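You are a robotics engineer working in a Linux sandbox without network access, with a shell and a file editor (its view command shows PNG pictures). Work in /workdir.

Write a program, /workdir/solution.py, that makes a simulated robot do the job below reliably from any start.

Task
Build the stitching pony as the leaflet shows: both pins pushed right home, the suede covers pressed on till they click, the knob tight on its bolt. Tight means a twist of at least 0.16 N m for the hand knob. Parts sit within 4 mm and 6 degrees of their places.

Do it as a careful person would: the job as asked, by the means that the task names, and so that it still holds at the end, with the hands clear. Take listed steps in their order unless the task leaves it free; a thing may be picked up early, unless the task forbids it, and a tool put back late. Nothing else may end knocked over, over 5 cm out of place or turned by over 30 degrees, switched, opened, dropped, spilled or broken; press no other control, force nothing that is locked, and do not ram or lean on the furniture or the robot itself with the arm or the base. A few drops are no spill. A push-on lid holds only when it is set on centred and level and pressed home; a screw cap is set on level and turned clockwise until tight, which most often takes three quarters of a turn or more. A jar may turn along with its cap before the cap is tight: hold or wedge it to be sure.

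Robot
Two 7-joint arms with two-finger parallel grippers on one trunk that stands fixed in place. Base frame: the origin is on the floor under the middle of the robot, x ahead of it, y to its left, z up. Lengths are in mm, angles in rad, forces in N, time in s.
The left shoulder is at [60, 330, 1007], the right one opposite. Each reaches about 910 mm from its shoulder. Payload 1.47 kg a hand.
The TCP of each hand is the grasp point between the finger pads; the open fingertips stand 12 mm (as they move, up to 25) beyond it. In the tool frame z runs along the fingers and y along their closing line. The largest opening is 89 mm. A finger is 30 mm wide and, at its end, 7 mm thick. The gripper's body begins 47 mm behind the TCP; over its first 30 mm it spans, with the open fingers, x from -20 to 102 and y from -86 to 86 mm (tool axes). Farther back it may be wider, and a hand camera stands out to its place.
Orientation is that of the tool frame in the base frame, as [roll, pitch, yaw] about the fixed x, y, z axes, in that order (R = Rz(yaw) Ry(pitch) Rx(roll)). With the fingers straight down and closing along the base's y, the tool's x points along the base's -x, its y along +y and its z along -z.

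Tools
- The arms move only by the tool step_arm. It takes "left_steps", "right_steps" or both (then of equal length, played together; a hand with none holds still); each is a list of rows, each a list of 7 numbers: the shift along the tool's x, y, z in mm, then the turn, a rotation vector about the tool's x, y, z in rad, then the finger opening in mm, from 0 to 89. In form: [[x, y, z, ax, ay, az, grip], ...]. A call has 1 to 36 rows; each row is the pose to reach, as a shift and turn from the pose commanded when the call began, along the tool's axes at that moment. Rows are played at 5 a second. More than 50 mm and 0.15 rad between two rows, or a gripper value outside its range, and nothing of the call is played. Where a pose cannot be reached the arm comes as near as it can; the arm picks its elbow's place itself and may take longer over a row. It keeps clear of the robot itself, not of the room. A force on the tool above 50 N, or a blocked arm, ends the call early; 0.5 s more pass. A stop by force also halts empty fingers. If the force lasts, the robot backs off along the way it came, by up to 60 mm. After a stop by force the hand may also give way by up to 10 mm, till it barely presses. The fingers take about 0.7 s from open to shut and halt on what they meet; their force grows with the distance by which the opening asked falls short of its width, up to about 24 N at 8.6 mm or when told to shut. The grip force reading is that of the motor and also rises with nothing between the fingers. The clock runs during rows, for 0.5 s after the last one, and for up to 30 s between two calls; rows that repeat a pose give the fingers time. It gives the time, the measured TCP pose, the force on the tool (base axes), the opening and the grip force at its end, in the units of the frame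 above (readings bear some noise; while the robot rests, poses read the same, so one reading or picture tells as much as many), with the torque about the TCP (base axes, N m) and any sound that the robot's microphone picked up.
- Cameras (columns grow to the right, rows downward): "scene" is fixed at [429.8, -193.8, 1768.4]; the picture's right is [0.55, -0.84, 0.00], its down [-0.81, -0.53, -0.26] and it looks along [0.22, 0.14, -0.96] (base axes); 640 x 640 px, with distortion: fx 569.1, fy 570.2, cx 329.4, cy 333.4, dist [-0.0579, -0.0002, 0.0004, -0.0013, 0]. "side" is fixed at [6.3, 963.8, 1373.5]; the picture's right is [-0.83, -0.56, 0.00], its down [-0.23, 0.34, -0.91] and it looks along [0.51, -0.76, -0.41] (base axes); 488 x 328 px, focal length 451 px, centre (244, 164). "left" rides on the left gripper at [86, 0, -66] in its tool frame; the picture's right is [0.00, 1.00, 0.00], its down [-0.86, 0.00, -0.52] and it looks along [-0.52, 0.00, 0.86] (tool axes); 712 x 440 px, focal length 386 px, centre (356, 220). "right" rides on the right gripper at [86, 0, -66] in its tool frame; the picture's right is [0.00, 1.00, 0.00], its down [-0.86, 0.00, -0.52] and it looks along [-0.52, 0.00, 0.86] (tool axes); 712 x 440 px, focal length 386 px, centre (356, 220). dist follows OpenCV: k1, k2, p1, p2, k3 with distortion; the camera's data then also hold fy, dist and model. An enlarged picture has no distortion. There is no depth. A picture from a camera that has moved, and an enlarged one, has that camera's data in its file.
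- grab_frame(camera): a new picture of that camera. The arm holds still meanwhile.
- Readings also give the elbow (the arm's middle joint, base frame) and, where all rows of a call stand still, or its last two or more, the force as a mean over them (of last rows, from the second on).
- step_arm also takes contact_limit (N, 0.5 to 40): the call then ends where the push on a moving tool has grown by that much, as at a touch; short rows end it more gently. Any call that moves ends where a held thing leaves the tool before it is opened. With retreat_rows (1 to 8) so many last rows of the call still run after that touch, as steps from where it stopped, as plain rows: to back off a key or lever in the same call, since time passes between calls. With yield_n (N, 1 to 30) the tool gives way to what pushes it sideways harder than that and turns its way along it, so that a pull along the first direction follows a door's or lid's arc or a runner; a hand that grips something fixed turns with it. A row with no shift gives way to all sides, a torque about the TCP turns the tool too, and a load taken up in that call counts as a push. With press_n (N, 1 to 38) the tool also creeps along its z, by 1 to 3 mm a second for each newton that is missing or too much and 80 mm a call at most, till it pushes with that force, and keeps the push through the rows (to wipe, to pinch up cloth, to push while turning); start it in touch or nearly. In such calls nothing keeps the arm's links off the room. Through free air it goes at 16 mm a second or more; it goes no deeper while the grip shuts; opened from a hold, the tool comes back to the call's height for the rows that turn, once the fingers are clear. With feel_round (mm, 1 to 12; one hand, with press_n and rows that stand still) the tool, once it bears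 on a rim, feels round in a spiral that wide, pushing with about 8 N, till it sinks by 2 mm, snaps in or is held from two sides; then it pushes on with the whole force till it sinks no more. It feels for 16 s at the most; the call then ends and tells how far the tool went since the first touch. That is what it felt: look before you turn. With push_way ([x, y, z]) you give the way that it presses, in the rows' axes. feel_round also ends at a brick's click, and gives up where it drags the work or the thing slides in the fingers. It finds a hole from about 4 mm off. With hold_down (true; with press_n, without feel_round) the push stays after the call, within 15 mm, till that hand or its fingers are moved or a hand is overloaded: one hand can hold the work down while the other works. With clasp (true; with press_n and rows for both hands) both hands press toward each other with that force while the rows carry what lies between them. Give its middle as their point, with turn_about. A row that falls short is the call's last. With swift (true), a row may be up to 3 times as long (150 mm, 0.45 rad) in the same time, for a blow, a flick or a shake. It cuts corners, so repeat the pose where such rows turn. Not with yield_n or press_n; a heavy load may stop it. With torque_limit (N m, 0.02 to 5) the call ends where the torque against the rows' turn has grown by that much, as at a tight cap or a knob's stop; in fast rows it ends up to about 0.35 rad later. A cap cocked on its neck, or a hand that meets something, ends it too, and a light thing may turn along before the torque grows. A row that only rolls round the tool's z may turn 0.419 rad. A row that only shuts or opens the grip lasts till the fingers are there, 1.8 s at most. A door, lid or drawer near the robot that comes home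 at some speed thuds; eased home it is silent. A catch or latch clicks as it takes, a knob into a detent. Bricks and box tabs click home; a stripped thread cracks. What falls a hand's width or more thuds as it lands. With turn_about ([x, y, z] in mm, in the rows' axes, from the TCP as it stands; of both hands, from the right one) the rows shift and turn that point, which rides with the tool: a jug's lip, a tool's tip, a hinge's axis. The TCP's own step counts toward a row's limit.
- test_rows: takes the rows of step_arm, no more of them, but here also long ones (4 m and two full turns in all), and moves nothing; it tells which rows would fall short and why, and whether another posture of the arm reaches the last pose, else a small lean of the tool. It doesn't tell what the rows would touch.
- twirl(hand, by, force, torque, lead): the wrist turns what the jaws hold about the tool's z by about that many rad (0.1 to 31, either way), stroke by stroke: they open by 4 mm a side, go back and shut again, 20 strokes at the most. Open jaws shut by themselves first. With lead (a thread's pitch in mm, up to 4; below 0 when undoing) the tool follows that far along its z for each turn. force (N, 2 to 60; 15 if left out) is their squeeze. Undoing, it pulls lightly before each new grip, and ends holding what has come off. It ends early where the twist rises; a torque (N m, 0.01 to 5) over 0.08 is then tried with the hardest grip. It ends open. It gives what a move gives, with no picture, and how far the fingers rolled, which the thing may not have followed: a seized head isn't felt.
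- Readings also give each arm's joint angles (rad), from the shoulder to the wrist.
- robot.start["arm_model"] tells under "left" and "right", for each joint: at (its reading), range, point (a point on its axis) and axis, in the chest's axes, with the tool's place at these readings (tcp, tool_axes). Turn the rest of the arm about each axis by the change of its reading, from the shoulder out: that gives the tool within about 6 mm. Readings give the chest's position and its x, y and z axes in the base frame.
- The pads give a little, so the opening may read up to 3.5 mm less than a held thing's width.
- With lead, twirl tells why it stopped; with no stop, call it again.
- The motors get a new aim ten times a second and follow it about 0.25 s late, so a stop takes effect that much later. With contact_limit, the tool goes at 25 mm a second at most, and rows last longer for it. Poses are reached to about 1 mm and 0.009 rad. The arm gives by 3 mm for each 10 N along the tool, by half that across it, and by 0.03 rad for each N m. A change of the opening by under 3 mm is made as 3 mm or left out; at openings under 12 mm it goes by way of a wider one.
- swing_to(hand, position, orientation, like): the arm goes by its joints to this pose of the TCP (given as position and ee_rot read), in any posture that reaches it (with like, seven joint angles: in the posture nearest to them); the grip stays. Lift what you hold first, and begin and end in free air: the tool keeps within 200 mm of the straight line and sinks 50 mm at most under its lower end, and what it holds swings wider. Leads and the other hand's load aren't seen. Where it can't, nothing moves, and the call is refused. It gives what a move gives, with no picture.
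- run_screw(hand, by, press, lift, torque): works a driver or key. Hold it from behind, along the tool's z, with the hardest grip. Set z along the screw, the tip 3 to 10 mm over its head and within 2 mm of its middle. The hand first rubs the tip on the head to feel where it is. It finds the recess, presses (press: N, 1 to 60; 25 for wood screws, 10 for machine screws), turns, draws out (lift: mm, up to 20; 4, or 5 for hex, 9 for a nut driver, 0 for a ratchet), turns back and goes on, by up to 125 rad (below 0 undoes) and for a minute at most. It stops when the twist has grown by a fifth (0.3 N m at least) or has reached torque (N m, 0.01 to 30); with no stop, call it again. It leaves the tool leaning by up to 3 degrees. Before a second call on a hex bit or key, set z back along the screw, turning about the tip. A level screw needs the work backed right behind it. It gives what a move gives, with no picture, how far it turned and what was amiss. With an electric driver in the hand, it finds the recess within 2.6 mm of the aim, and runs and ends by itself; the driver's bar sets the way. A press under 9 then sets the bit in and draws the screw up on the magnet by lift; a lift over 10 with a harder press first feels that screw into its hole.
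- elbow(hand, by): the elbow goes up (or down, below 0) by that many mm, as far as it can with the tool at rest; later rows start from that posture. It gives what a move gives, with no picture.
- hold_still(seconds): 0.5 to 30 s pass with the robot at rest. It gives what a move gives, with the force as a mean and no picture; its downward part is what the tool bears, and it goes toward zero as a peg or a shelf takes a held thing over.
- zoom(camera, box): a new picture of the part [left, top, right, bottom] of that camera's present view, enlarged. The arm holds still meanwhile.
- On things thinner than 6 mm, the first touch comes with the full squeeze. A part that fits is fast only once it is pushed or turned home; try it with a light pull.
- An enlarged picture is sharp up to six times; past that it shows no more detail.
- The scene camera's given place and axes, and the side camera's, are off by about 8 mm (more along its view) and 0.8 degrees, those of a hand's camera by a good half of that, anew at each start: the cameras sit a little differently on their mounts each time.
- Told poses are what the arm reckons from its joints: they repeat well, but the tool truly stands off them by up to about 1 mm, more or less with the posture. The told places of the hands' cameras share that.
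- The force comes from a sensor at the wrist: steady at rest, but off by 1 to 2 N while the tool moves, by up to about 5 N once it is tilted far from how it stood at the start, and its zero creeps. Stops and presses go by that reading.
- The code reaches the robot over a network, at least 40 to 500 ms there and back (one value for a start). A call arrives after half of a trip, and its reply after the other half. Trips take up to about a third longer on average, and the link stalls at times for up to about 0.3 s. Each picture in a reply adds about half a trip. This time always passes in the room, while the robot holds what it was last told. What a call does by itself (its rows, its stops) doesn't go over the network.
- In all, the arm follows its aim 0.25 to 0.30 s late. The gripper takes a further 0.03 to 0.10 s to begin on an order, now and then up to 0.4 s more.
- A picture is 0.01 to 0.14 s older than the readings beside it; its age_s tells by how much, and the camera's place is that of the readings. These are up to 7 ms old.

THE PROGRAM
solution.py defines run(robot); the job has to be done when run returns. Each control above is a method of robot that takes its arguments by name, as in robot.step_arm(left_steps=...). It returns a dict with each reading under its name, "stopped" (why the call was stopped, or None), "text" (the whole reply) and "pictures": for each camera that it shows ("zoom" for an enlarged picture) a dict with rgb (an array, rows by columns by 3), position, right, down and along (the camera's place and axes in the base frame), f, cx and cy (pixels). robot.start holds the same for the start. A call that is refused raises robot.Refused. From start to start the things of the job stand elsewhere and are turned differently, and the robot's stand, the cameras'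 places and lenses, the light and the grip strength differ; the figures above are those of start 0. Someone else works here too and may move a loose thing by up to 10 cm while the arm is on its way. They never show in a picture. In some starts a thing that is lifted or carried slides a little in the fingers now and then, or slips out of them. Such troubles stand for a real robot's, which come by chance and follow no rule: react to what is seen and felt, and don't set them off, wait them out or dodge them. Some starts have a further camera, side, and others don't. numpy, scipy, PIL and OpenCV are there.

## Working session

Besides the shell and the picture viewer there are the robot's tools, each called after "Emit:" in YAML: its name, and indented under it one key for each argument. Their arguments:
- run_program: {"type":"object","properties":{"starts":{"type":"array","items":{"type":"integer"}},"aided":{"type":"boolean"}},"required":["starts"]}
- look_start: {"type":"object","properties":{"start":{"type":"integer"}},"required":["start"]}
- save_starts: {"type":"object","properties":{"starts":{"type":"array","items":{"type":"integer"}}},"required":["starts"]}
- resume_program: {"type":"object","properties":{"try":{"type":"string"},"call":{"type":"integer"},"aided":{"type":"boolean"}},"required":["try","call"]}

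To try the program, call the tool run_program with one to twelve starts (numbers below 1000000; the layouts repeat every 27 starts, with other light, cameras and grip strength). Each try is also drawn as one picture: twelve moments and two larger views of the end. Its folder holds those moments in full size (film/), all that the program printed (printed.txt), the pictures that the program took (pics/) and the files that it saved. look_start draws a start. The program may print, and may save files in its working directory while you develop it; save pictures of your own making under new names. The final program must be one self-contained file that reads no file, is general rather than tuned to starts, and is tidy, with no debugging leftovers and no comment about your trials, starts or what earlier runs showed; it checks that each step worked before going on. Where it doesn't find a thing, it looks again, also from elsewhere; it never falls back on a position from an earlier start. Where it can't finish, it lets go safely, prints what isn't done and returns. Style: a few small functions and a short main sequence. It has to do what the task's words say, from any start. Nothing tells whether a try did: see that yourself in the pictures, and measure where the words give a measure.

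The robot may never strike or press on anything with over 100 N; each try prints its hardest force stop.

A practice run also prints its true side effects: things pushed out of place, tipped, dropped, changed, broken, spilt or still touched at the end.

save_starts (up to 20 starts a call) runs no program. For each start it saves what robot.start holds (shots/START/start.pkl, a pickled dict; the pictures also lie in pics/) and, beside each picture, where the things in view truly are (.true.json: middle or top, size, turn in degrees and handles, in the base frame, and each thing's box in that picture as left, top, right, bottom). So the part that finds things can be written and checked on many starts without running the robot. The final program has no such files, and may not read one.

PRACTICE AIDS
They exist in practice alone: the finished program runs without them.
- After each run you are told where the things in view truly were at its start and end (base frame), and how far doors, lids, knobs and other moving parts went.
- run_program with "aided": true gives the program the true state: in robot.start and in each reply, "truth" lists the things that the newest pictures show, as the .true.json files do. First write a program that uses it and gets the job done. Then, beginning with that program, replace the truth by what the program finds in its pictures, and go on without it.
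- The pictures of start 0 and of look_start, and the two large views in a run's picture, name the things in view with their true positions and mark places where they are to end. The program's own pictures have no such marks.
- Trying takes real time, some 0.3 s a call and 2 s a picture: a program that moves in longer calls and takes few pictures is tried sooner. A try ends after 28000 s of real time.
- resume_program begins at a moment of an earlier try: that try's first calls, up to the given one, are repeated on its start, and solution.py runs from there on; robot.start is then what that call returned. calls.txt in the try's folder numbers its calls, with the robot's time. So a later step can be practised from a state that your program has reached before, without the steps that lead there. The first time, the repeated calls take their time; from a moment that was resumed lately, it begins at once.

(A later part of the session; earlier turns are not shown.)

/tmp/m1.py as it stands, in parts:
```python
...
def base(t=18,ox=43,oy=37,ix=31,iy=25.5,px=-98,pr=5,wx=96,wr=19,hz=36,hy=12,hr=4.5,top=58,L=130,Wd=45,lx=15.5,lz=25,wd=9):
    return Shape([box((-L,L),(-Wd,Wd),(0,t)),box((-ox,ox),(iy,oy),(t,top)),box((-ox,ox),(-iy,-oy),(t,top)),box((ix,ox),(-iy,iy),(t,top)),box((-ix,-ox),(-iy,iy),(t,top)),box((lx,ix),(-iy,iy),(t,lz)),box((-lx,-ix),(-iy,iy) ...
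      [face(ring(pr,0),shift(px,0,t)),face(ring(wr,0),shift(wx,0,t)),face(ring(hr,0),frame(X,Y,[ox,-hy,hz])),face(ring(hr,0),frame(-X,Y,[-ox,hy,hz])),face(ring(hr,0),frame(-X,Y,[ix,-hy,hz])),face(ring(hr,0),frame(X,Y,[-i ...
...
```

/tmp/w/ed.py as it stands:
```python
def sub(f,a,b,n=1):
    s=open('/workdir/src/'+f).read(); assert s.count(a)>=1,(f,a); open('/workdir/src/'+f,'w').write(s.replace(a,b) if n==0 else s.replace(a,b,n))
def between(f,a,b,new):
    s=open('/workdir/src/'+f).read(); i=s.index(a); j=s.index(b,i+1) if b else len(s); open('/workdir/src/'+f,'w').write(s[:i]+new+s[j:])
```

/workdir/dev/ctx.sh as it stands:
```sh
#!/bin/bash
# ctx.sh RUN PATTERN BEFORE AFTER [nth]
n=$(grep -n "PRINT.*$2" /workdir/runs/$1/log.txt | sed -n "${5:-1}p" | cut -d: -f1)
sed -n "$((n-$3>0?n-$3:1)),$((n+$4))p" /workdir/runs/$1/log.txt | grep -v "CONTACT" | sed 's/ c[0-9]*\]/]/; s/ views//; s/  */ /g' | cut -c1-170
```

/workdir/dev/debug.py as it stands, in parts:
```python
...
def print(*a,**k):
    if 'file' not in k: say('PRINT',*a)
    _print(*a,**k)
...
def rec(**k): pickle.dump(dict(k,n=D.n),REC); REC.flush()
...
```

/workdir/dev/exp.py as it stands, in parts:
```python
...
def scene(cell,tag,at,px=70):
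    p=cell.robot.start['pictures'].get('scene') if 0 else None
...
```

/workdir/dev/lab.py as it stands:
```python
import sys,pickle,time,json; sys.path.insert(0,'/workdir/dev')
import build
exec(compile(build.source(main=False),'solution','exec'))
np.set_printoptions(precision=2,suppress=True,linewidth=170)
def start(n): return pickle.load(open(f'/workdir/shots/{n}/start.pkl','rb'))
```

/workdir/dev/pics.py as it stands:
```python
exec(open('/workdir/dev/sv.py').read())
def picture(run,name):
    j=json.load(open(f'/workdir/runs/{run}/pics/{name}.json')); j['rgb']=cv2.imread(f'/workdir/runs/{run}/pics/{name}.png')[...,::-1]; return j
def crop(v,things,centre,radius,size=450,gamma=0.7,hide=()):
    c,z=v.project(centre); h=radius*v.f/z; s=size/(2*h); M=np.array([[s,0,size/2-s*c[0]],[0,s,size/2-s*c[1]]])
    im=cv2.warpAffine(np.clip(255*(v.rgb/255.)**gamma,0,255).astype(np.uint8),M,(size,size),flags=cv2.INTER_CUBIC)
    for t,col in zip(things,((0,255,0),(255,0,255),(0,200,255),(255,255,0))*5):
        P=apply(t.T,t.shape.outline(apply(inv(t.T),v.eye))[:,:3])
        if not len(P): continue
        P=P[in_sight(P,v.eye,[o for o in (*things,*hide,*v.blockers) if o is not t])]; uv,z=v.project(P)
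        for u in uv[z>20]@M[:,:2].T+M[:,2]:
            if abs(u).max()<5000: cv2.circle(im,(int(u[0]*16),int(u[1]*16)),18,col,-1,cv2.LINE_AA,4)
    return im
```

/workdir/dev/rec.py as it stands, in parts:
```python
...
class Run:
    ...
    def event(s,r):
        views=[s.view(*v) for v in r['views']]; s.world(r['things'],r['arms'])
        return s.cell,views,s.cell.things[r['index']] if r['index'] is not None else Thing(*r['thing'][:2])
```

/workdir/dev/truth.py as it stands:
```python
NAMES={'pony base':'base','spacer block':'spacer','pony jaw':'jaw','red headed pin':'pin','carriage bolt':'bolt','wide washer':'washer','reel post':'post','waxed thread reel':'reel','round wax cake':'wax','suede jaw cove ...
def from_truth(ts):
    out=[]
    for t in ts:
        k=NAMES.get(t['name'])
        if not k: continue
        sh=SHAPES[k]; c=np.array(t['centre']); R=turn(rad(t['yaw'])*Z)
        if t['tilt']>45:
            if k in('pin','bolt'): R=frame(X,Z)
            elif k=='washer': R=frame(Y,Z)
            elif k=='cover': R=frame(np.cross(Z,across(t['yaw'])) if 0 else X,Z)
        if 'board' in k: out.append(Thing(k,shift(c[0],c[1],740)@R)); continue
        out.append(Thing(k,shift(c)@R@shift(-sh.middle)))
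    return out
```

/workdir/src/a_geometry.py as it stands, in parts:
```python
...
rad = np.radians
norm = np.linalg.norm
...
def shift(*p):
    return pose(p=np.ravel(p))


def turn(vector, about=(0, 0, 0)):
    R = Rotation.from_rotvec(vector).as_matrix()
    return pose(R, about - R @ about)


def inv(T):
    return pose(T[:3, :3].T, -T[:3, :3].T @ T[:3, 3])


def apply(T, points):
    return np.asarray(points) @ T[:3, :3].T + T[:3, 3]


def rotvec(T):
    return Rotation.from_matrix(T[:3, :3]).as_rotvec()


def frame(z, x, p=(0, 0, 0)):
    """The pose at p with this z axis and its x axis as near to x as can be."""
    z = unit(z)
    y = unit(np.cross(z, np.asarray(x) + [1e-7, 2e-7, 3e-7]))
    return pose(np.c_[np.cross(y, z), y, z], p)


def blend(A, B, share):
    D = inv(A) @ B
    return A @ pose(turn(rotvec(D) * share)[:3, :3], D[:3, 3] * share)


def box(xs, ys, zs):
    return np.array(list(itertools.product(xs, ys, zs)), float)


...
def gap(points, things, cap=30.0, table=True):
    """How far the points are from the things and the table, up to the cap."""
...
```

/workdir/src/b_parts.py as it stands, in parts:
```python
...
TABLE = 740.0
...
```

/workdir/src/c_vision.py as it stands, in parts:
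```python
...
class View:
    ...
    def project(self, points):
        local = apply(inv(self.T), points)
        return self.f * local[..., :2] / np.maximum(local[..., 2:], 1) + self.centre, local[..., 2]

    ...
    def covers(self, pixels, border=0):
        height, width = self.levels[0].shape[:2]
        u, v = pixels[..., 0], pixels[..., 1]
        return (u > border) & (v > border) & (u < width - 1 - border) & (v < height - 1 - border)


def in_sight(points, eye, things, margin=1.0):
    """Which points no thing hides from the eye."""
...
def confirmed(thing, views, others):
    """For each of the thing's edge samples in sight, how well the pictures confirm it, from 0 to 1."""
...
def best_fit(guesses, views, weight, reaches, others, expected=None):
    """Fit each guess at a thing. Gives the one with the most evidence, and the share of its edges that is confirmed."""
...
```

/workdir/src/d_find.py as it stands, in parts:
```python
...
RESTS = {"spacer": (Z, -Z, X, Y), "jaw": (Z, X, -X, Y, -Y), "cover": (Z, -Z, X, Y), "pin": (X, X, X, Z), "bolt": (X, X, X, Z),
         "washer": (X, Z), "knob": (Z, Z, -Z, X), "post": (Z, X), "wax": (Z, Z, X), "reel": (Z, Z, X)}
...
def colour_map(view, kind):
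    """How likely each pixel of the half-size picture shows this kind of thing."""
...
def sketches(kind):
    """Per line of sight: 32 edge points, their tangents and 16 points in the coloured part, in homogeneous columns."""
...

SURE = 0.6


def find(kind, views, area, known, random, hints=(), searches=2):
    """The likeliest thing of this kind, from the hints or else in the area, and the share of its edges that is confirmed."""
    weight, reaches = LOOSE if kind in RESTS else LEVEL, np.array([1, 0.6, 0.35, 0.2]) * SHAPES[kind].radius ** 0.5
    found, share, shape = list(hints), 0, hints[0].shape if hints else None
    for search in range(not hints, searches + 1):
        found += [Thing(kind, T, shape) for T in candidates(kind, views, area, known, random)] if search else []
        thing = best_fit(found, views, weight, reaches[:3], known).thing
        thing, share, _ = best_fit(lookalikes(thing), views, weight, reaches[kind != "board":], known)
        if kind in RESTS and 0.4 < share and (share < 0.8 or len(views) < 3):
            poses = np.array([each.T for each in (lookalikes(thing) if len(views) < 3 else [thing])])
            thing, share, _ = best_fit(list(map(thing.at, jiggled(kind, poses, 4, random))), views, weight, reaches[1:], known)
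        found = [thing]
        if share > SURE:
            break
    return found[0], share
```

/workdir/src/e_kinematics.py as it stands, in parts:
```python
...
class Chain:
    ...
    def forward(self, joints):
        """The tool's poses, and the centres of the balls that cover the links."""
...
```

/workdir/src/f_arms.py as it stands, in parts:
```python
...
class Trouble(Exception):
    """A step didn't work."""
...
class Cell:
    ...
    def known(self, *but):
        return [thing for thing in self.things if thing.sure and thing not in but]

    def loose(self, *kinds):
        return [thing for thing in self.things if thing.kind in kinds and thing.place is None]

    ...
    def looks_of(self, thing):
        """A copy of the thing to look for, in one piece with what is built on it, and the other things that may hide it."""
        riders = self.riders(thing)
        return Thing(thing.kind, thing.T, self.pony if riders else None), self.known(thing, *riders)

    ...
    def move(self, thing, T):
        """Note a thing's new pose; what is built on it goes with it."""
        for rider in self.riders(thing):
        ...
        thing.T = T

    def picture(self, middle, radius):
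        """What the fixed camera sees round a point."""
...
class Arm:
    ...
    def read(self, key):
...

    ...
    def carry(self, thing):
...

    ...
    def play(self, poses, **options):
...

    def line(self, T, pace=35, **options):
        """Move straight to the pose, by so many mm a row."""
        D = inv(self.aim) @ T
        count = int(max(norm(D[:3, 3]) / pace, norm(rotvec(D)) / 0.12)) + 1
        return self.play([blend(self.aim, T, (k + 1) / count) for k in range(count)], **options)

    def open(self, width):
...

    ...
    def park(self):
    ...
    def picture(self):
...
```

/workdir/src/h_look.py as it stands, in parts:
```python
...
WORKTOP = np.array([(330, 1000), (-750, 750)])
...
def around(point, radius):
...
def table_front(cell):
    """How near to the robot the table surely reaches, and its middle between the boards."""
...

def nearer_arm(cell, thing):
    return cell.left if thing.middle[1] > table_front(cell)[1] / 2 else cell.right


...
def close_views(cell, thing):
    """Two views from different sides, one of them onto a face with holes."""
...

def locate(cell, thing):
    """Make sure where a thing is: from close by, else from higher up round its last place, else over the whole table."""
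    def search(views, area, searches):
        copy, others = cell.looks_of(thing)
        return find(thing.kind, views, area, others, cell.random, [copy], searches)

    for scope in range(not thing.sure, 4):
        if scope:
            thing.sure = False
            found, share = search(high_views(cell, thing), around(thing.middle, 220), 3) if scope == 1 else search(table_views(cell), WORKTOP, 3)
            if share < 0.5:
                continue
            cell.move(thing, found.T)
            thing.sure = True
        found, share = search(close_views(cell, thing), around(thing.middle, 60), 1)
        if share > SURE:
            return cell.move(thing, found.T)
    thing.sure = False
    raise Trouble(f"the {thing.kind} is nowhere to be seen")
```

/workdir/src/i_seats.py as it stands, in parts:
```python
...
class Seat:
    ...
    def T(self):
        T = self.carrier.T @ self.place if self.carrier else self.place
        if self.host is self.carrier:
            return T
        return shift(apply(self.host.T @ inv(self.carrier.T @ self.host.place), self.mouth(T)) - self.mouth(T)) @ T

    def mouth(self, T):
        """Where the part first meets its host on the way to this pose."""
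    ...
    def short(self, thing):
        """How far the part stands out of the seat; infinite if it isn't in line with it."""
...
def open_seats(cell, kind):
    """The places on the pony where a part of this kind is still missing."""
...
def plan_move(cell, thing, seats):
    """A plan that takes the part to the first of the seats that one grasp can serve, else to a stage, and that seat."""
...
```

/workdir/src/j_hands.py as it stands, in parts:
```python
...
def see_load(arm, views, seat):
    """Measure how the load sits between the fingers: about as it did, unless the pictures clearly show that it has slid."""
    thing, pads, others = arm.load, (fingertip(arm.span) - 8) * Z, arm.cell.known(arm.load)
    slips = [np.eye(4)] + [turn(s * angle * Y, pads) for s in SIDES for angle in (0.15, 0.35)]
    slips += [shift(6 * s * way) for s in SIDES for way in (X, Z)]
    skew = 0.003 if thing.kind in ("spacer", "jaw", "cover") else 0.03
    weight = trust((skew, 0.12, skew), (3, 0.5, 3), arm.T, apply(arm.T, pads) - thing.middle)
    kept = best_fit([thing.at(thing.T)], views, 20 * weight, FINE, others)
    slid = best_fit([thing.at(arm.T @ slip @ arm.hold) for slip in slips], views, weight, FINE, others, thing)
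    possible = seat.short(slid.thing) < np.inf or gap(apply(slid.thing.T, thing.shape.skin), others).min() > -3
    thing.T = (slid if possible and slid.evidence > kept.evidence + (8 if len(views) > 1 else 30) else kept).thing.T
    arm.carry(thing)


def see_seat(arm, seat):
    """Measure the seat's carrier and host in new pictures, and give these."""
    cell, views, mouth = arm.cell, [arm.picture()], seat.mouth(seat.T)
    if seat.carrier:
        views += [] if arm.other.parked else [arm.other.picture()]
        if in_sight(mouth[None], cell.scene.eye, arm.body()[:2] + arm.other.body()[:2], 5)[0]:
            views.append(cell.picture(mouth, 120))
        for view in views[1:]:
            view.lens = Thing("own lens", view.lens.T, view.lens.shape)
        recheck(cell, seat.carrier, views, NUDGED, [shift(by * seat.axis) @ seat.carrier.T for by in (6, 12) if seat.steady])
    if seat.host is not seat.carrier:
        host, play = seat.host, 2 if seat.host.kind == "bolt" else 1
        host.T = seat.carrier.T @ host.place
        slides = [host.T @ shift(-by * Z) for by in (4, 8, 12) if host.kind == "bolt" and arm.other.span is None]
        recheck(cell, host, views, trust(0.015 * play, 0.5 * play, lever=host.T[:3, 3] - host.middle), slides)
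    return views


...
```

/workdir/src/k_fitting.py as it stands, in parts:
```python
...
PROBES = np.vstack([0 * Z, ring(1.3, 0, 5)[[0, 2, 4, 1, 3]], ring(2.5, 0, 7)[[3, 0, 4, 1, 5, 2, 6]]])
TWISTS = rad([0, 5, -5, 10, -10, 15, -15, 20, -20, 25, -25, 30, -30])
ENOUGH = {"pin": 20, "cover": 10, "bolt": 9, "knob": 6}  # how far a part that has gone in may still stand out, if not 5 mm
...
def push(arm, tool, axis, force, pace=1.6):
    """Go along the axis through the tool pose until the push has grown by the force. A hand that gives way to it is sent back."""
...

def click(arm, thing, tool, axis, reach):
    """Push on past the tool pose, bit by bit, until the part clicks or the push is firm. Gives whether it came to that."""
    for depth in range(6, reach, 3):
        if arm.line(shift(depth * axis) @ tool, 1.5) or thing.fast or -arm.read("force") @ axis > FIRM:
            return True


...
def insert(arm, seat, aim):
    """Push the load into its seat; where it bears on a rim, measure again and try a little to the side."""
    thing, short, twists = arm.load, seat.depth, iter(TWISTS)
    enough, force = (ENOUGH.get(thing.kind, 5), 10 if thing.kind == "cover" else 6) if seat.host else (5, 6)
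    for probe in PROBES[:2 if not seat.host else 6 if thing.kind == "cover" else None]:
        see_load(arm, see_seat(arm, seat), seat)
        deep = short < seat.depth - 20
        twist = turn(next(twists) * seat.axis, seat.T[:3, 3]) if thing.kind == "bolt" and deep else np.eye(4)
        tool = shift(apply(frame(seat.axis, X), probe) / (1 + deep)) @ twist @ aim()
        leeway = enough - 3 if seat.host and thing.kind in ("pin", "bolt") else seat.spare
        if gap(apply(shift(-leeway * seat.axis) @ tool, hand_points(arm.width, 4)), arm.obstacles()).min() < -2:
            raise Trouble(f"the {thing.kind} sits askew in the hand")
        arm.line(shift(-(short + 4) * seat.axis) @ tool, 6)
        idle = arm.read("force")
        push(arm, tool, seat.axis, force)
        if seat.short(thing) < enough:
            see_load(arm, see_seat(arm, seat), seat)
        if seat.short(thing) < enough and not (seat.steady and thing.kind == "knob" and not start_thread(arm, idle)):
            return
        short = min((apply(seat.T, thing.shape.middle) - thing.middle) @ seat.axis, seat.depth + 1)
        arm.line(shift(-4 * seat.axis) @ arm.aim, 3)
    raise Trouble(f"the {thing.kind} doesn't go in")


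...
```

View /tmp/m.jpg

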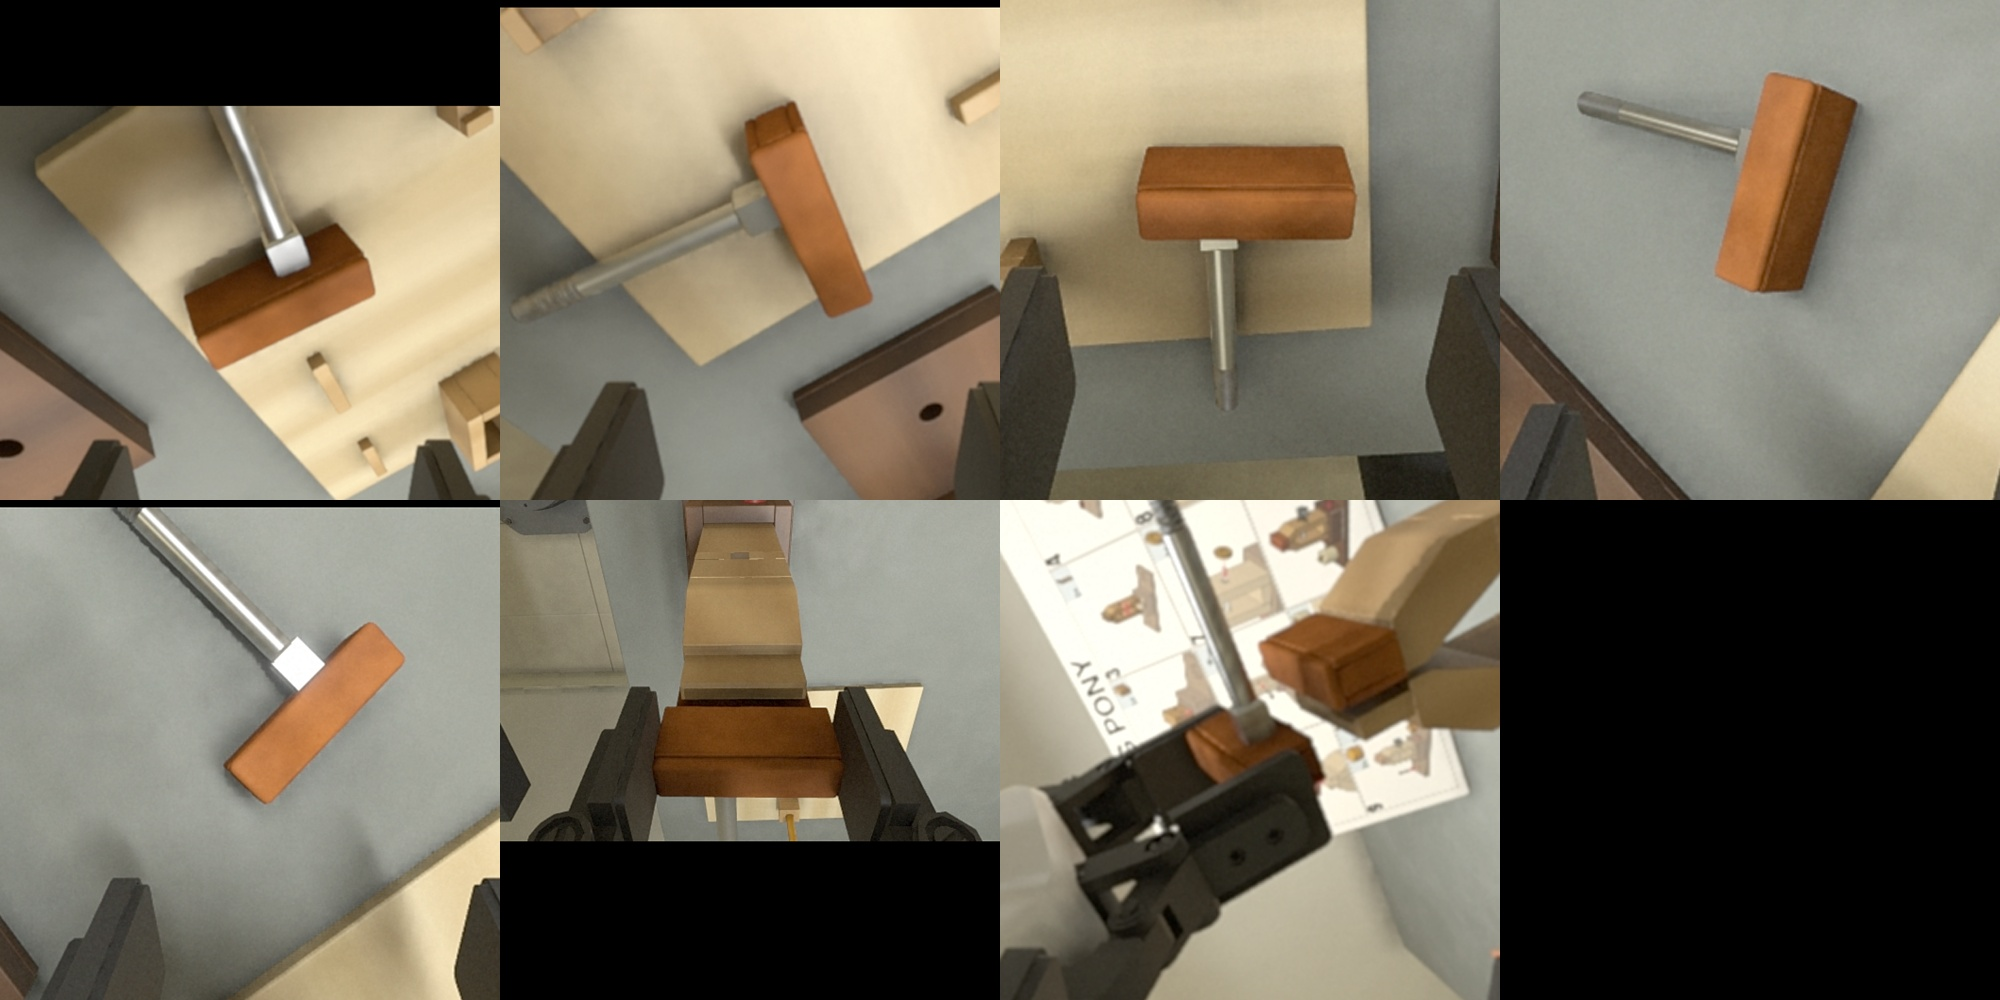

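```bash
cd /workdir; bash dev/ctx.sh 037_start2 "out of reach" 7 3 1; echo;  bash dev/ctx.sh 037_start11 "knob isn't home" 52 22 1 | grep -v "recheck\|load" | cut -c1-130
```

```text
[1030 1597s] recheck post d[ 0.4 0.7 -0.5] r[0. 0. 0.] share 0.85/294 3 true[-0.5 0.1 -0.1]
[1030 1597s] rest post short -0.3 fast False
[1030 1597s] checkpoint 1030
[1030 1597s] INSTALL reel
[1030 1597s] LOCATE reel
[1032 1602s] REFUSED swing_to was refused: it found no way there; nothing moved
[1033 1605s] > left hand out of reach, approached as far as the arm can: row 10 (row 10: the arm would meet the robot's body; short by 8.0 mm and 0.035 rad)
[1033 1605s] PRINT Starting this step afresh: the left arm was stopped: a pose was out of reach
[1033 1605s] CLEAR_HANDS
[1040 1620s] LOCATE base
[1046 1630s] find base [ 508.9 -114.9 850.4] up [0.0, 0.0, 1.0] 0.82 2 true[-0.1 0.1 81.4]

[522 796s] rest knob short -2.3 fast True
[522 796s] TIGHTEN knob knob
[522 796s] STEADY bolt
[522 796s] grip bolt left price 7.3 w 22 z [-0.01, -0.87, -0.49] -> [-0.01, -0.87, -0.49] local [ -0. 0.1 -29.7]
[528 806s] width 21.6 F [-0.6 -2.4 -2.9]
[529 807s] grip knob right price 13.6 w 35.8 z [0.03, 1.0, -0.01] -> [0.03, 1.0, -0.01] local [ 0. -0. 27.1]
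[535 817s] width 35.5 F [ 0.4 -0.7 -0.6]
[536 819s] screw 2.09 -> 2.09 Mz -0.064 F [-0.3 -0.9 -0.1] w 35.5 at [ 506.3 -173.7 863.7] q7 0.18 elbow [ 203.9 -562.1 1124.9]
[538 822s] screw -2.09 -> -2.10 Mz -0.027 F [-0.3 0.7 -0.6] w 48.5 at [ 506.9 -174.4 863.7] q7 -1.52 elbow [ 161.1 -610. 1012.1]
[540 825s] screw 2.09 -> 2.10 Mz -0.064 F [-0.6 0.4 -1.3] w 35.5 at [ 506.7 -173.6 863.3] q7 0.17 elbow [ 205.9 -560. 1127.2]
[542 828s] screw -2.10 -> -2.10 Mz -0.027 F [-0.2 0.7 -0.8] w 48.5 at [ 507. -174.1 863.2] q7 -1.52 elbow [ 162. -609. 1015.1]
[544 832s] screw 2.09 -> 2.10 Mz -0.064 F [ 0.2 0.5 -0.9] w 35.5 at [ 506.6 -172.8 863.4] q7 0.17 elbow [ 206.1 -561.1 1125.9]
[546 834s] screw -2.10 -> -2.10 Mz -0.038 F [-0.3 0.3 -0.8] w 48.5 at [ 506.9 -173. 863.9] q7 -1.52 elbow [ 162. -610. 1013.]
[548 838s] screw 2.09 -> 2.09 Mz -0.047 F [ 0.3 0.7 -0.3] w 35.5 at [ 506.8 -172.6 863.5] q7 0.16 elbow [ 206.9 -559.2 1128.2]
[550 840s] screw -2.09 -> -2.09 Mz -0.037 F [-0.2 0.6 -0.6] w 48.5 at [ 506.8 -172.2 863. ] q7 -1.54 elbow [ 164. -608.9 1015.9]
[552 844s] screw 2.09 -> 2.10 Mz -0.056 F [ 0.1 0.8 -0.5] w 35.5 at [ 506.6 -171.9 863.6] q7 0.16 elbow [ 208. -557. 1130.9]
[554 847s] screw -2.10 -> -2.10 Mz -0.027 F [-0.5 0.4 -0.6] w 48.5 at [ 507. -171.9 863.9] q7 -1.54 elbow [ 164.2 -609.1 1015.9]
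[556 850s] screw 2.09 -> 2.09 Mz -0.066 F [ 0.2 -0.1 -0.5] w 35.5 at [ 506.2 -171.1 863.6] q7 0.15 elbow [ 207.9 -557.9 1129.2]
[558 853s] screw -2.09 -> -2.09 Mz -0.029 F [-0.2 0. -0.8] w 48.5 at [ 507.4 -171.4 863.7] q7 -1.55 elbow [ 166.1 -608. 1019.1]
[560 856s] screw 2.09 -> 2.10 Mz -0.048 F [-0.2 0.9 -0.7] w 35.5 at [ 506.4 -171. 863.6] q7 0.15 elbow [ 208.8 -554.9 1132. ]
[562 859s] screw -2.10 -> -2.10 Mz -0.029 F [ 0.1 0.3 -0.3] w 48.5 at [ 507.5 -171.1 863.3] q7 -1.56 elbow [ 165. -608.2 1019.9]
[564 862s] screw 2.09 -> 2.10 Mz -0.037 F [ 0.4 0.5 -0.1] w 35.5 at [ 506.5 -170.4 864. ] q7 0.15 elbow [ 209.2 -555.8 1131.9]
[566 865s] screw -2.10 -> -2.10 Mz -0.017 F [-0.3 0.4 -0.4] w 48.5 at [ 507.3 -170.4 863.8] q7 -1.56 elbow [ 165.8 -608. 1019.9]
[568 869s] screw 2.09 -> 2.10 Mz -0.067 F [ 0.3 0.7 -0.8] w 35.5 at [ 506.3 -169.7 863.4] q7 0.15 elbow [ 209. -555. 1131.9]
[570 872s] screw -2.10 -> -2.10 Mz -0.027 F [-0.4 0.3 -0.4] w 48.5 at [ 507.2 -169.9 863. ] q7 -1.58 elbow [ 167. -607.1 1024.1]
[572 875s] screw 2.09 -> 2.09 Mz -0.048 F [ 0.4 0.3 -0.1] w 35.5 at [ 506.7 -169.3 863.9] q7 0.14 elbow [ 210.9 -552. 1136. ]
[574 878s] screw -2.09 -> -2.09 Mz -0.018 F [ 0.1 0.7 -0.9] w 49.6 at [ 507.2 -169.6 863.5] q7 -1.58 elbow [ 169.1 -605.9 1025.9]
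[576 882s] screw 2.09 -> 2.09 Mz -0.077 F [-1.2 0.1 -1.2] w 35.5 at [ 506.8 -168.7 863.6] q7 0.13 elbow [ 211.8 -551.2 1136. ]
[578 884s] screw -2.09 -> -2.10 Mz -0.037 F [-0.5 0.2 -0.3] w 48.5 at [ 507.1 -169.5 863.2] q7 -1.58 elbow [ 167.9 -606.9 1026. ]
[580 888s] screw 2.09 -> 2.09 Mz -0.047 F [ 0.1 0.6 -0.5] w 35.5 at [ 506.5 -168.3 863.3] q7 0.13 elbow [ 210.8 -552. 1135. ]
[582 891s] screw -2.09 -> -2.10 Mz -0.018 F [-0.5 0.3 -0.4] w 49.6 at [ 507.3 -168.4 863.6] q7 -1.59 elbow [ 170.9 -606. 1027.9]
[584 894s] screw 2.09 -> 2.10 Mz -0.048 F [ 0.4 0. -0.4] w 35.5 at [ 506.4 -168.2 863.4] q7 0.13 elbow [ 212. -550.8 1137.2]
[586 897s] screw -2.10 -> -2.10 Mz -0.028 F [-0.6 0.4 -0.8] w 49.6 at [ 506.9 -168.2 863.6] q7 -1.6 elbow [ 171. -605. 1029.1]
[588 900s] screw 2.09 -> 2.10 Mz -0.056 F [ 0.3 0.2 -0.5] w 35.5 at [ 506.6 -167.7 863.7] q7 0.13 elbow [ 213. -550. 1136.9]
[590 903s] screw -2.10 -> -2.10 Mz -0.028 F [-0.3 0.3 -0.7] w 49.6 at [ 507. -167.9 863.8] q7 -1.61 elbow [ 170.8 -605. 1031.2]
[592 907s] screw 2.09 -> 2.09 Mz -0.056 F [-0.1 1.3 -1.2] w 35.5 at [ 506.9 -167. 863.7] q7 0.12 elbow [ 212.8 -550. 1137. ]
[594 910s] screw -2.09 -> -2.10 Mz -0.028 F [-0.2 0.4 -0.8] w 49.1 at [ 506.9 -166.5 864.1] q7 -1.62 elbow [ 173.8 -604. 1032.9]
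[596 913s] screw 2.09 -> 2.09 Mz -0.035 F [ 0.6 0.8 -0.4] w 35.5 at [ 507. -166.5 863.8] q7 0.11 elbow [ 214.2 -546.9 1140.9]
[598 916s] screw -2.09 -> -2.09 Mz -0.037 F [-0.6 0.6 -0.9] w 49.1 at [ 507.6 -166.1 864. ] q7 -1.63 elbow [ 174.9 -603. 1037. ]
[600 919s] > stopped in row 7 (right hand): the torque grew by the amount asked
[600 919s] screw 2.09 -> 1.85 Mz 0.102 F [ 0.9 -0. -0.3] w 34.9 at [ 507.2 -166.4 863.5] q7 -0.11 elbow [ 211.9 -553. 1133.2]
[601 920s] screw 0.08 -> 0.08 Mz -0.260 F [ 0.4 -0.1 -0.5] w 34.9 at [ 507.4 -166.5 863.4] q7 -0.06 elbow [ 213. -550.9 1135. ]
[602 921s] screw 0.08 -> 0.08 Mz -0.328 F [ 0.5 0.2 -1.1] w 34.9 at [ 507.3 -166.4 863.5] q7 0.01 elbow [ 214.1 -548.1 1137.8]
[609 927s] rest knob short -5.0 fast True
[609 927s] PRINT Starting this step afresh: the knob isn't home
[609 927s] CLEAR_HANDS
[616 942s] LOCATE base
[621 947s] find base [ 508.4 -102.9 849.4] up [0.0, 0.0, 1.0] 0.75 2 true[ 1.4 -0.9 80.4]
[621 947s] INSTALL knob
[621 947s] LOCATE knob
[630 959s] find knob [ 507.7 -154.2 863.4] up [-0.86, 0.51, 0.06] 0.74 2 true[ 0.7 -1.2 0.4]
[630 959s] TIGHTEN knob knob
[630 959s] STEADY bolt
[630 959s] grip bolt left price 4.2 w 22 z [-0.02, -0.5, -0.86] -> [-0.02, -0.5, -0.86] local [ -0. 7.7 -23.8]
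[636 970s] width 21.6 F [ 0.3 -1.5 -1. ]
[637 971s] grip knob right price 13.8 w 35.8 z [0.03, 1.0, -0.0] -> [0.03, 1.0, -0.0] local [-0. 0. 34.1]
[646 985s] width 36.0 F [ 0.3 -1. -0.8]
[647 986s] > stopped in row 2 (right hand): the torque grew by the amount asked
[647 986s] screw 2.09 -> 0.08 Mz 0.250 F [ 1.5 -1.4 -1. ] w 35.2 at [ 505.2 -175.4 863.4] q7 -1.56 elbow [ 166.9 -606.1 1037.8]
[648 987s] screw 0.08 -> 0.07 Mz -0.282 F [ 1.9 -0.9 -0.7] w 34.9 at [ 505.3 -175.5 863.1] q7 -1.51 elbow [ 168.8 -604.9 1041. ]
[649 988s] screw 0.08 -> 0.08 Mz -0.242 F [ 2.2 -1.3 -1.2] w 34.9 at [ 505.3 -175.3 863.1] q7 -1.45 elbow [ 170.1 -604. 1047. ]
[650 989s] screw 0.08 -> 0.08 Mz -0.262 F [ 1.9 -0.7 -1.2] w 34.9 at [ 505.3 -175.3 863. ] q7 -1.38 elbow [ 172.8 -602. 1051.2]
[651 990s] screw 0.08 -> 0.08 Mz -0.383 F [ 0.6 -1.1 -0.9] w 34.9 at [ 505.4 -175.5 863.1] q7 -1.32 elbow [ 175. -600. 1057.1]
```

```bash
cd /workdir; cp -r src dev/old/src_1230; cat dev/ed.py; cat > /tmp/ed1.py <<'E'
exec(open('/workdir/dev/ed.py').read())
# 1 own-view gain
sub('j_hands','''    thing.T = (slid if possible and slid.evidence > kept.evidence + (8 if len(views) > 1 else 30) else kept).thing.T
''','''    own = [(confirmed(match.thing, views[:1], others) - 0.45).sum() for match in (kept, slid)]
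    clear = min(slid.evidence - kept.evidence, own[1] - own[0]) > (8 if len(views) > 1 else 30)
    thing.T = (slid if possible and clear else kept).thing.T
''')
sub('j_hands','''unless the pictures clearly show that it has slid."""''','''unless the hand's own picture and the others clearly show that it has slid."""''')
sub('j_hands','for by in (4, 8, 12) if host.kind','for by in (2, 5, 8, 12) if host.kind')
# 3 axial projection
sub('i_seats','''        return shift(apply(self.host.T @ inv(self.carrier.T @ self.host.place), self.mouth(T)) - self.mouth(T)) @ T
''','''        off = apply(self.host.T @ inv(self.carrier.T @ self.host.place), self.mouth(T)) - self.mouth(T)
        return shift(off - (off @ self.axis) * self.axis) @ T
''')
# 4 wrist guard
sub('f_arms','''        """Move straight to the pose, by so many mm a row."""
        D = inv(self.aim) @ T
        count = int(max(norm(D[:3, 3]) / pace, norm(rotvec(D)) / 0.12)) + 1
        return self.play([blend(self.aim, T, (k + 1) / count) for k in range(count)], **options)
''','''        """Move straight to the pose, by so many mm a row, but only as far as the wrist stays clear."""
        D = inv(self.aim) @ T
        count = int(max(norm(D[:3, 3]) / pace, norm(rotvec(D)) / 0.12)) + 1
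        poses = np.array([blend(self.aim, T, k / count) for k in range(count + 1)])
        wrist = carry(poses @ inv(self.aim), self.chain.forward(self.joints)[1][6:])
        room = (gap(wrist, self.cell.known(self.load), 70) - Chain.RADII[6:]).min(1)
        free = poses[np.minimum.accumulate(room) >= min(room[0] - 0.5, 1)][1:]
        return len(free) and self.play(free, **options) or len(free) < count and "the wrist has no room"
''')
E
python3 /tmp/ed1.py
```

```text
def sub(f,a,b,n=1):
    s=open('/workdir/src/'+f).read(); assert s.count(a)>=1,(f,a); open('/workdir/src/'+f,'w').write(s.replace(a,b) if n==0 else s.replace(a,b,n))
def between(f,a,b,new):
    s=open('/workdir/src/'+f).read(); i=s.index(a); j=s.index(b,i+1) if b else len(s); open('/workdir/src/'+f,'w').write(s[:i]+new+s[j:])Traceback (most recent call last):
  File "/tmp/ed1.py", line 3, in <module>
    sub('j_hands','''    thing.T = (slid if possible and slid.evidence > kept.evidence + (8 if len(views) > 1 else 30) else kept).thing.T
    ~~~^^^^^^^^^^^^^^^^^^^^^^^^^^^^^^^^^^^^^^^^^^^^^^^^^^^^^^^^^^^^^^^^^^^^^^^^^^^^^^^^^^^^^^^^^^^^^^^^^^^^^^^^^^^^^^^^^^^^^^^^^^^^^^^^^^
    ''','''    own = [(confirmed(match.thing, views[:1], others) - 0.45).sum() for match in (kept, slid)]
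    ^^^^^^^^^^^^^^^^^^^^^^^^^^^^^^^^^^^^^^^^^^^^^^^^^^^^^^^^^^^^^^^^^^^^^^^^^^^^^^^^^^^^^^^^^^^^^^^^^^^^^
        clear = min(slid.evidence - kept.evidence, own[1] - own[0]) > (8 if len(views) > 1 else 30)
        ^^^^^^^^^^^^^^^^^^^^^^^^^^^^^^^^^^^^^^^^^^^^^^^^^^^^^^^^^^^^^^^^^^^^^^^^^^^^^^^^^^^^^^^^^^^
        thing.T = (slid if possible and clear else kept).thing.T
        ^^^^^^^^^^^^^^^^^^^^^^^^^^^^^^^^^^^^^^^^^^^^^^^^^^^^^^^^
    ''')
    ^^^^
  File "<string>", line 2, in sub
FileNotFoundError: [Errno 2] No such file or directory: '/workdir/src/j_hands'
```

```bash
cd /workdir; sed -i "s/open('\/workdir\/src\/'+f/open('\/workdir\/src\/'+f.replace('.py','')+'.py'/g" dev/ed.py; cat > /tmp/ed1.py <<'E'
exec(open('/workdir/dev/ed.py').read())
sub('j_hands','''    thing.T = (slid if possible and slid.evidence > kept.evidence + (8 if len(views) > 1 else 30) else kept).thing.T
''','''    own = [(confirmed(match.thing, views[:1], others) - 0.45).sum() for match in (kept, slid)]
    clear = min(slid.evidence - kept.evidence, own[1] - own[0]) > (8 if len(views) > 1 else 30)
    thing.T = (slid if possible and clear else kept).thing.T
''')
sub('j_hands','''unless the pictures clearly show that it has slid."""''','''unless its own camera and all views together clearly show that it has slid."""''')
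sub('j_hands','for by in (4, 8, 12) if host.kind','for by in (2, 5, 8, 12) if host.kind')
sub('i_seats','''        return shift(apply(self.host.T @ inv(self.carrier.T @ self.host.place), self.mouth(T)) - self.mouth(T)) @ T
''','''        off = apply(self.host.T @ inv(self.carrier.T @ self.host.place), self.mouth(T)) - self.mouth(T)
        return shift(off - (off @ self.axis) * self.axis) @ T
''')
sub('f_arms','''        """Move straight to the pose, by so many mm a row."""
        D = inv(self.aim) @ T
        count = int(max(norm(D[:3, 3]) / pace, norm(rotvec(D)) / 0.12)) + 1
        return self.play([blend(self.aim, T, (k + 1) / count) for k in range(count)], **options)
''','''        """Move straight to the pose, by so many mm a row, but only as far as the wrist stays clear."""
        D = inv(self.aim) @ T
        count = int(max(norm(D[:3, 3]) / pace, norm(rotvec(D)) / 0.12)) + 1
        poses = np.array([blend(self.aim, T, k / count) for k in range(count + 1)])
        wrist = carry(poses @ inv(self.aim), self.chain.forward(self.joints)[1][6:])
        room = (gap(wrist, self.cell.known(self.load), 70) - Chain.RADII[6:]).min(1)
        free = poses[np.minimum.accumulate(room) >= min(room[0] - 0.5, 1)][1:]
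        stopped = self.play(free, **options) if len(free) else None
        return stopped or ("the wrist has no room" if len(free) < count else None)
''')
sub('k_fitting','''TWISTS = rad([0, 5, -5, 10, -10, 15, -15, 20, -20, 25, -25, 30, -30])''','''TWISTS = rad([0, 4, -4, 0, 8, -8, 12, -12, 17, -17, 22, -22, 0])''')
sub('k_fitting','''def click(''','''def wiggle(arm, tool, axis):
    """Circle outward and back round the tool pose, so that a close fit that bears on its rim finds the hole."""
    shares = np.linspace(-1, 1, 72)
    spiral = 2.5 * (1 - np.abs(shares))[:, None] * np.c_[np.cos(28 * shares), np.sin(28 * shares), 0 * shares]
    arm.line(tool, 2)
    arm.play([shift(point) @ tool for point in apply(frame(axis, X), spiral)])


def click(''')
sub('k_fitting','''        push(arm, tool, seat.axis, force)
        if seat.short(thing) < enough:
''','''        if deep and seat.steady:
            wiggle(arm, shift((2 - short) * seat.axis) @ tool, seat.axis)
        push(arm, tool, seat.axis, force)
        if seat.short(thing) < enough:
''')
# colour
sub('d_find','''SURE = 0.6
''','''def coloured(thing, views, others):
    """Whether the pictures show a part's colour where it is thought to be."""
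    points, odds = apply(thing.T, sketches(thing.kind)[0, :3, 64:].T), [np.zeros(1)]
    for view in views:
        pixels, depth = view.project(points)
        u, v = (pixels[view.covers(pixels) & (depth > 20) & in_sight(points, view.eye, [*others, *view.blockers])] / 2).astype(int).T
        odds.append(colour_map(view, thing.kind)[v, u] / 255)
    return thing.kind not in RESTS or np.concatenate(odds).mean() > 0.12


SURE = 0.6
''')
sub('d_find','''        thing = best_fit(found, views, weight, reaches[:3], known).thing
''','''        found = [thing for thing in found if coloured(thing, views, known)] or found
        thing = best_fit(found, views, weight, reaches[:3], known).thing
''')
sub('d_find','''        found = [thing]
        if share > SURE:''','''        found, share = [thing], share * coloured(thing, views, known)
        if share > SURE:''')
E
python3 /tmp/ed1.py; cat dev/sv.py | head -30; cat dev/build.py
```

```text
exec(open('/workdir/dev/lab.py').read()); exec(open('/workdir/dev/truth.py').read())
import glob,types
SURVEYS={int(f.split('start')[1].split('/')[0]):f for f in sorted(glob.glob('/workdir/runs/*/survey.pkl'))}
def load(n):
    d=pickle.load(open(SURVEYS[n],'rb')); cell=Cell(types.SimpleNamespace(start=dict(d['start'],pictures=start(n)['pictures']))); views=[]
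    for x in d['data']:
        if x['tag']=='full': continue
        cell.state.update(x['state']); cell.left.T,cell.right.T=cell.left.reading(),cell.right.reading()
        if x['cam']=='scene': v=View(x['pic'],cell.scene.lens,cell.left.body()+cell.right.body())
        else:
            arm=getattr(cell,x['cam']); v=View(x['pic'],arm.lens,arm.body()[2:]+arm.other.body())
        v.cam,v.tag,v.rgb=x['cam'],x['tag'],x['pic']['rgb']; views.append(v)
    return cell,views,d['truth']
def drawn(view,things,colour=(0,255,0),im=None):
    im=np.clip(255*(view.rgb/255.)**0.8,0,255).astype(np.uint8) if im is None else im
    for t in things:
        P=apply(t.T,t.shape.outline(apply(inv(t.T),view.eye))[:,:3]); P=P[in_sight(P,view.eye,[o for o in things if o is not t])]
        uv,z=view.project(P)
        for u in uv[(z>20)&view.covers(uv)]: cv2.circle(im,(int(u[0]*16),int(u[1]*16)),9,colour,-1,cv2.LINE_AA,4)
    return im
def mont(ims,cols,w=660,out='/tmp/m.png'):
    ims=[cv2.resize(i,(w,int(i.shape[0]*w/i.shape[1])),interpolation=cv2.INTER_AREA if i.shape[1]>w else cv2.INTER_CUBIC) for i in ims]; rows=[]
    for k in range(0,len(ims),cols):
        r=ims[k:k+cols]; h=max(i.shape[0] for i in r); rows.append(np.hstack([np.pad(i,((0,h-i.shape[0]),(0,0),(0,0))) for i in r]+[np.zeros((h,w*(cols-len(r)),3),np.uint8)]))
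    cv2.imwrite(out,np.vstack(rows)[...,::-1])
import glob,sys
def source(extra=(),main=True):
    fs=sorted(glob.glob('/workdir/src/*.py'))
    if not main: fs=[f for f in fs if 'z_main' not in f]
    return ''.join(open(f).read() for f in fs)+''.join('\n\n'+open(f).read() for f in extra)
if __name__=='__main__':
    open('/workdir/solution.py','w').write(source(sys.argv[1:]))
```

```bash
cd /workdir; export OMP_NUM_THREADS=1 OPENBLAS_NUM_THREADS=1; cat > /tmp/ed2.py <<'E'
exec(open('/workdir/dev/ed.py').read())
sub('h_look','''def nearer_arm(''','''def tile_views(cell):
    """All that the fixed camera sees of the table, piece by piece."""
    front, middle = table_front(cell)
    spots = box(front + np.array([130, 430]), middle + np.array([-480, -160, 160, 480]), (TABLE,))
    for arm in cell.arms:
        arm.park()
    return [cell.picture(spot, 230) for spot in spots if cell.scene.covers(cell.scene.project(spot)[0], -20)]


def nearer_arm(''')
between('h_look','def locate(',None,'''def locate(cell, thing):
    """Make sure where a thing is: from close by, else from higher up round its last place, else over the whole table."""
    def search(views, area, searches):
        copy, others = cell.looks_of(thing)
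        return find(thing.kind, views, area, others, cell.random, [copy], searches)

    for wider in [None] * thing.sure + [high_views, tile_views, table_views]:
        if wider:
            thing.sure = False
            found, share = search(wider(cell, thing), around(thing.middle, 220), 3) if wider is high_views else search(wider(cell), WORKTOP, 3)
            if share < 0.5:
                continue
            cell.move(thing, found.T)
            thing.sure = True
        found, share = search(close_views(cell, thing), around(thing.middle, 60), 1)
        if share > SURE:
            return cell.move(thing, found.T)
    thing.sure = False
    raise Trouble(f"the {thing.kind} is nowhere to be seen")
''')
E
python3 /tmp/ed2.py; cat > /tmp/far.py <<'E'
exec(open('/workdir/dev/rec.py').read())
import time
np.set_printoptions(precision=2,suppress=True,linewidth=200)
R=Run('037_start13')
ev=[r for r in R.recs if r['what']=='find' and r['n']==447][0]
cell,views,_=R.event(ev); cell.front=table_front(cell)[0]
w=cell.loose('washer')[0]; B=cell.base.T
for a in cell.arms:
    cell.state[a.name+'_joint angles']=a.chain.rest; a.T=a.aim=a.chain.forward(a.chain.rest)[0]
cases={f'far {x} yaw {y}':shift(x,-318,753.7)@turn(rad(y)*Z)@frame(Y,Z) for x in (860,900,938) for y in (0,60)}
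cases.update({f'flat {x}':shift(x,-318,742.8) for x in (600,800,860,900)})
cases.update({'on base':B@shift(62,20,20.8),'on base2':B@shift(62,0,20.8),'recess':B@shift(100,2,8.8),'beside base':B@shift(0,60,2.8),'beside base2':B@shift(80,60,2.8),'spacer top':B@shift(0,0,76.8)})
for name,T in cases.items():
    w.T=T; t0=time.time(); found=plan_move(cell,w,open_seats(cell,'washer'))
    print(name,found and (round(found[0].price,1),found[0].arm.name,found[0].width,found[0].start[:3,2],'stage' if not found[1].steady else 'direct'),round(time.time()-t0,1))
E
python3 /tmp/far.py
```

```text
far 860 yaw 0 (np.float64(9.5), 'right', np.float64(27.4), array([ 0.34,  0.  , -0.94]), 'direct') 1.7
far 860 yaw 60 (np.float64(14.0), 'right', np.float64(27.4), array([ 0.43, -0.25, -0.87]), 'direct') 0.7
far 900 yaw 0 (np.float64(3.6), 'right', np.float64(5.6), array([ 0.64, -0.  , -0.77]), 'stage') 8.0
far 900 yaw 60 (np.float64(6.3), 'right', np.float64(27.4), array([ 0.73, -0.14, -0.66]), 'stage') 7.2
far 938 yaw 0 (np.float64(5.7), 'right', np.float64(5.6), array([ 0.77, -0.  , -0.64]), 'stage') 7.7
far 938 yaw 60 None 8.0
flat 600 None 7.0
flat 800 (np.float64(8.7), 'right', np.float64(27.4), array([ 0.5 ,  0.  , -0.87]), 'direct') 1.1
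flat 860 (np.float64(9.0), 'right', np.float64(27.4), array([ 0.5 , -0.  , -0.87]), 'direct') 0.9
flat 900 (np.float64(10.4), 'right', np.float64(27.4), array([ 0.71, -0.  , -0.71]), 'direct') 0.7
on base None 6.8
on base2 None 7.2
recess None 6.9
beside base None 6.7
beside base2 (np.float64(12.1), 'right', np.float64(27.4), array([-0., -0., -1.]), 'direct') 1.0
spacer top None 7.2
```

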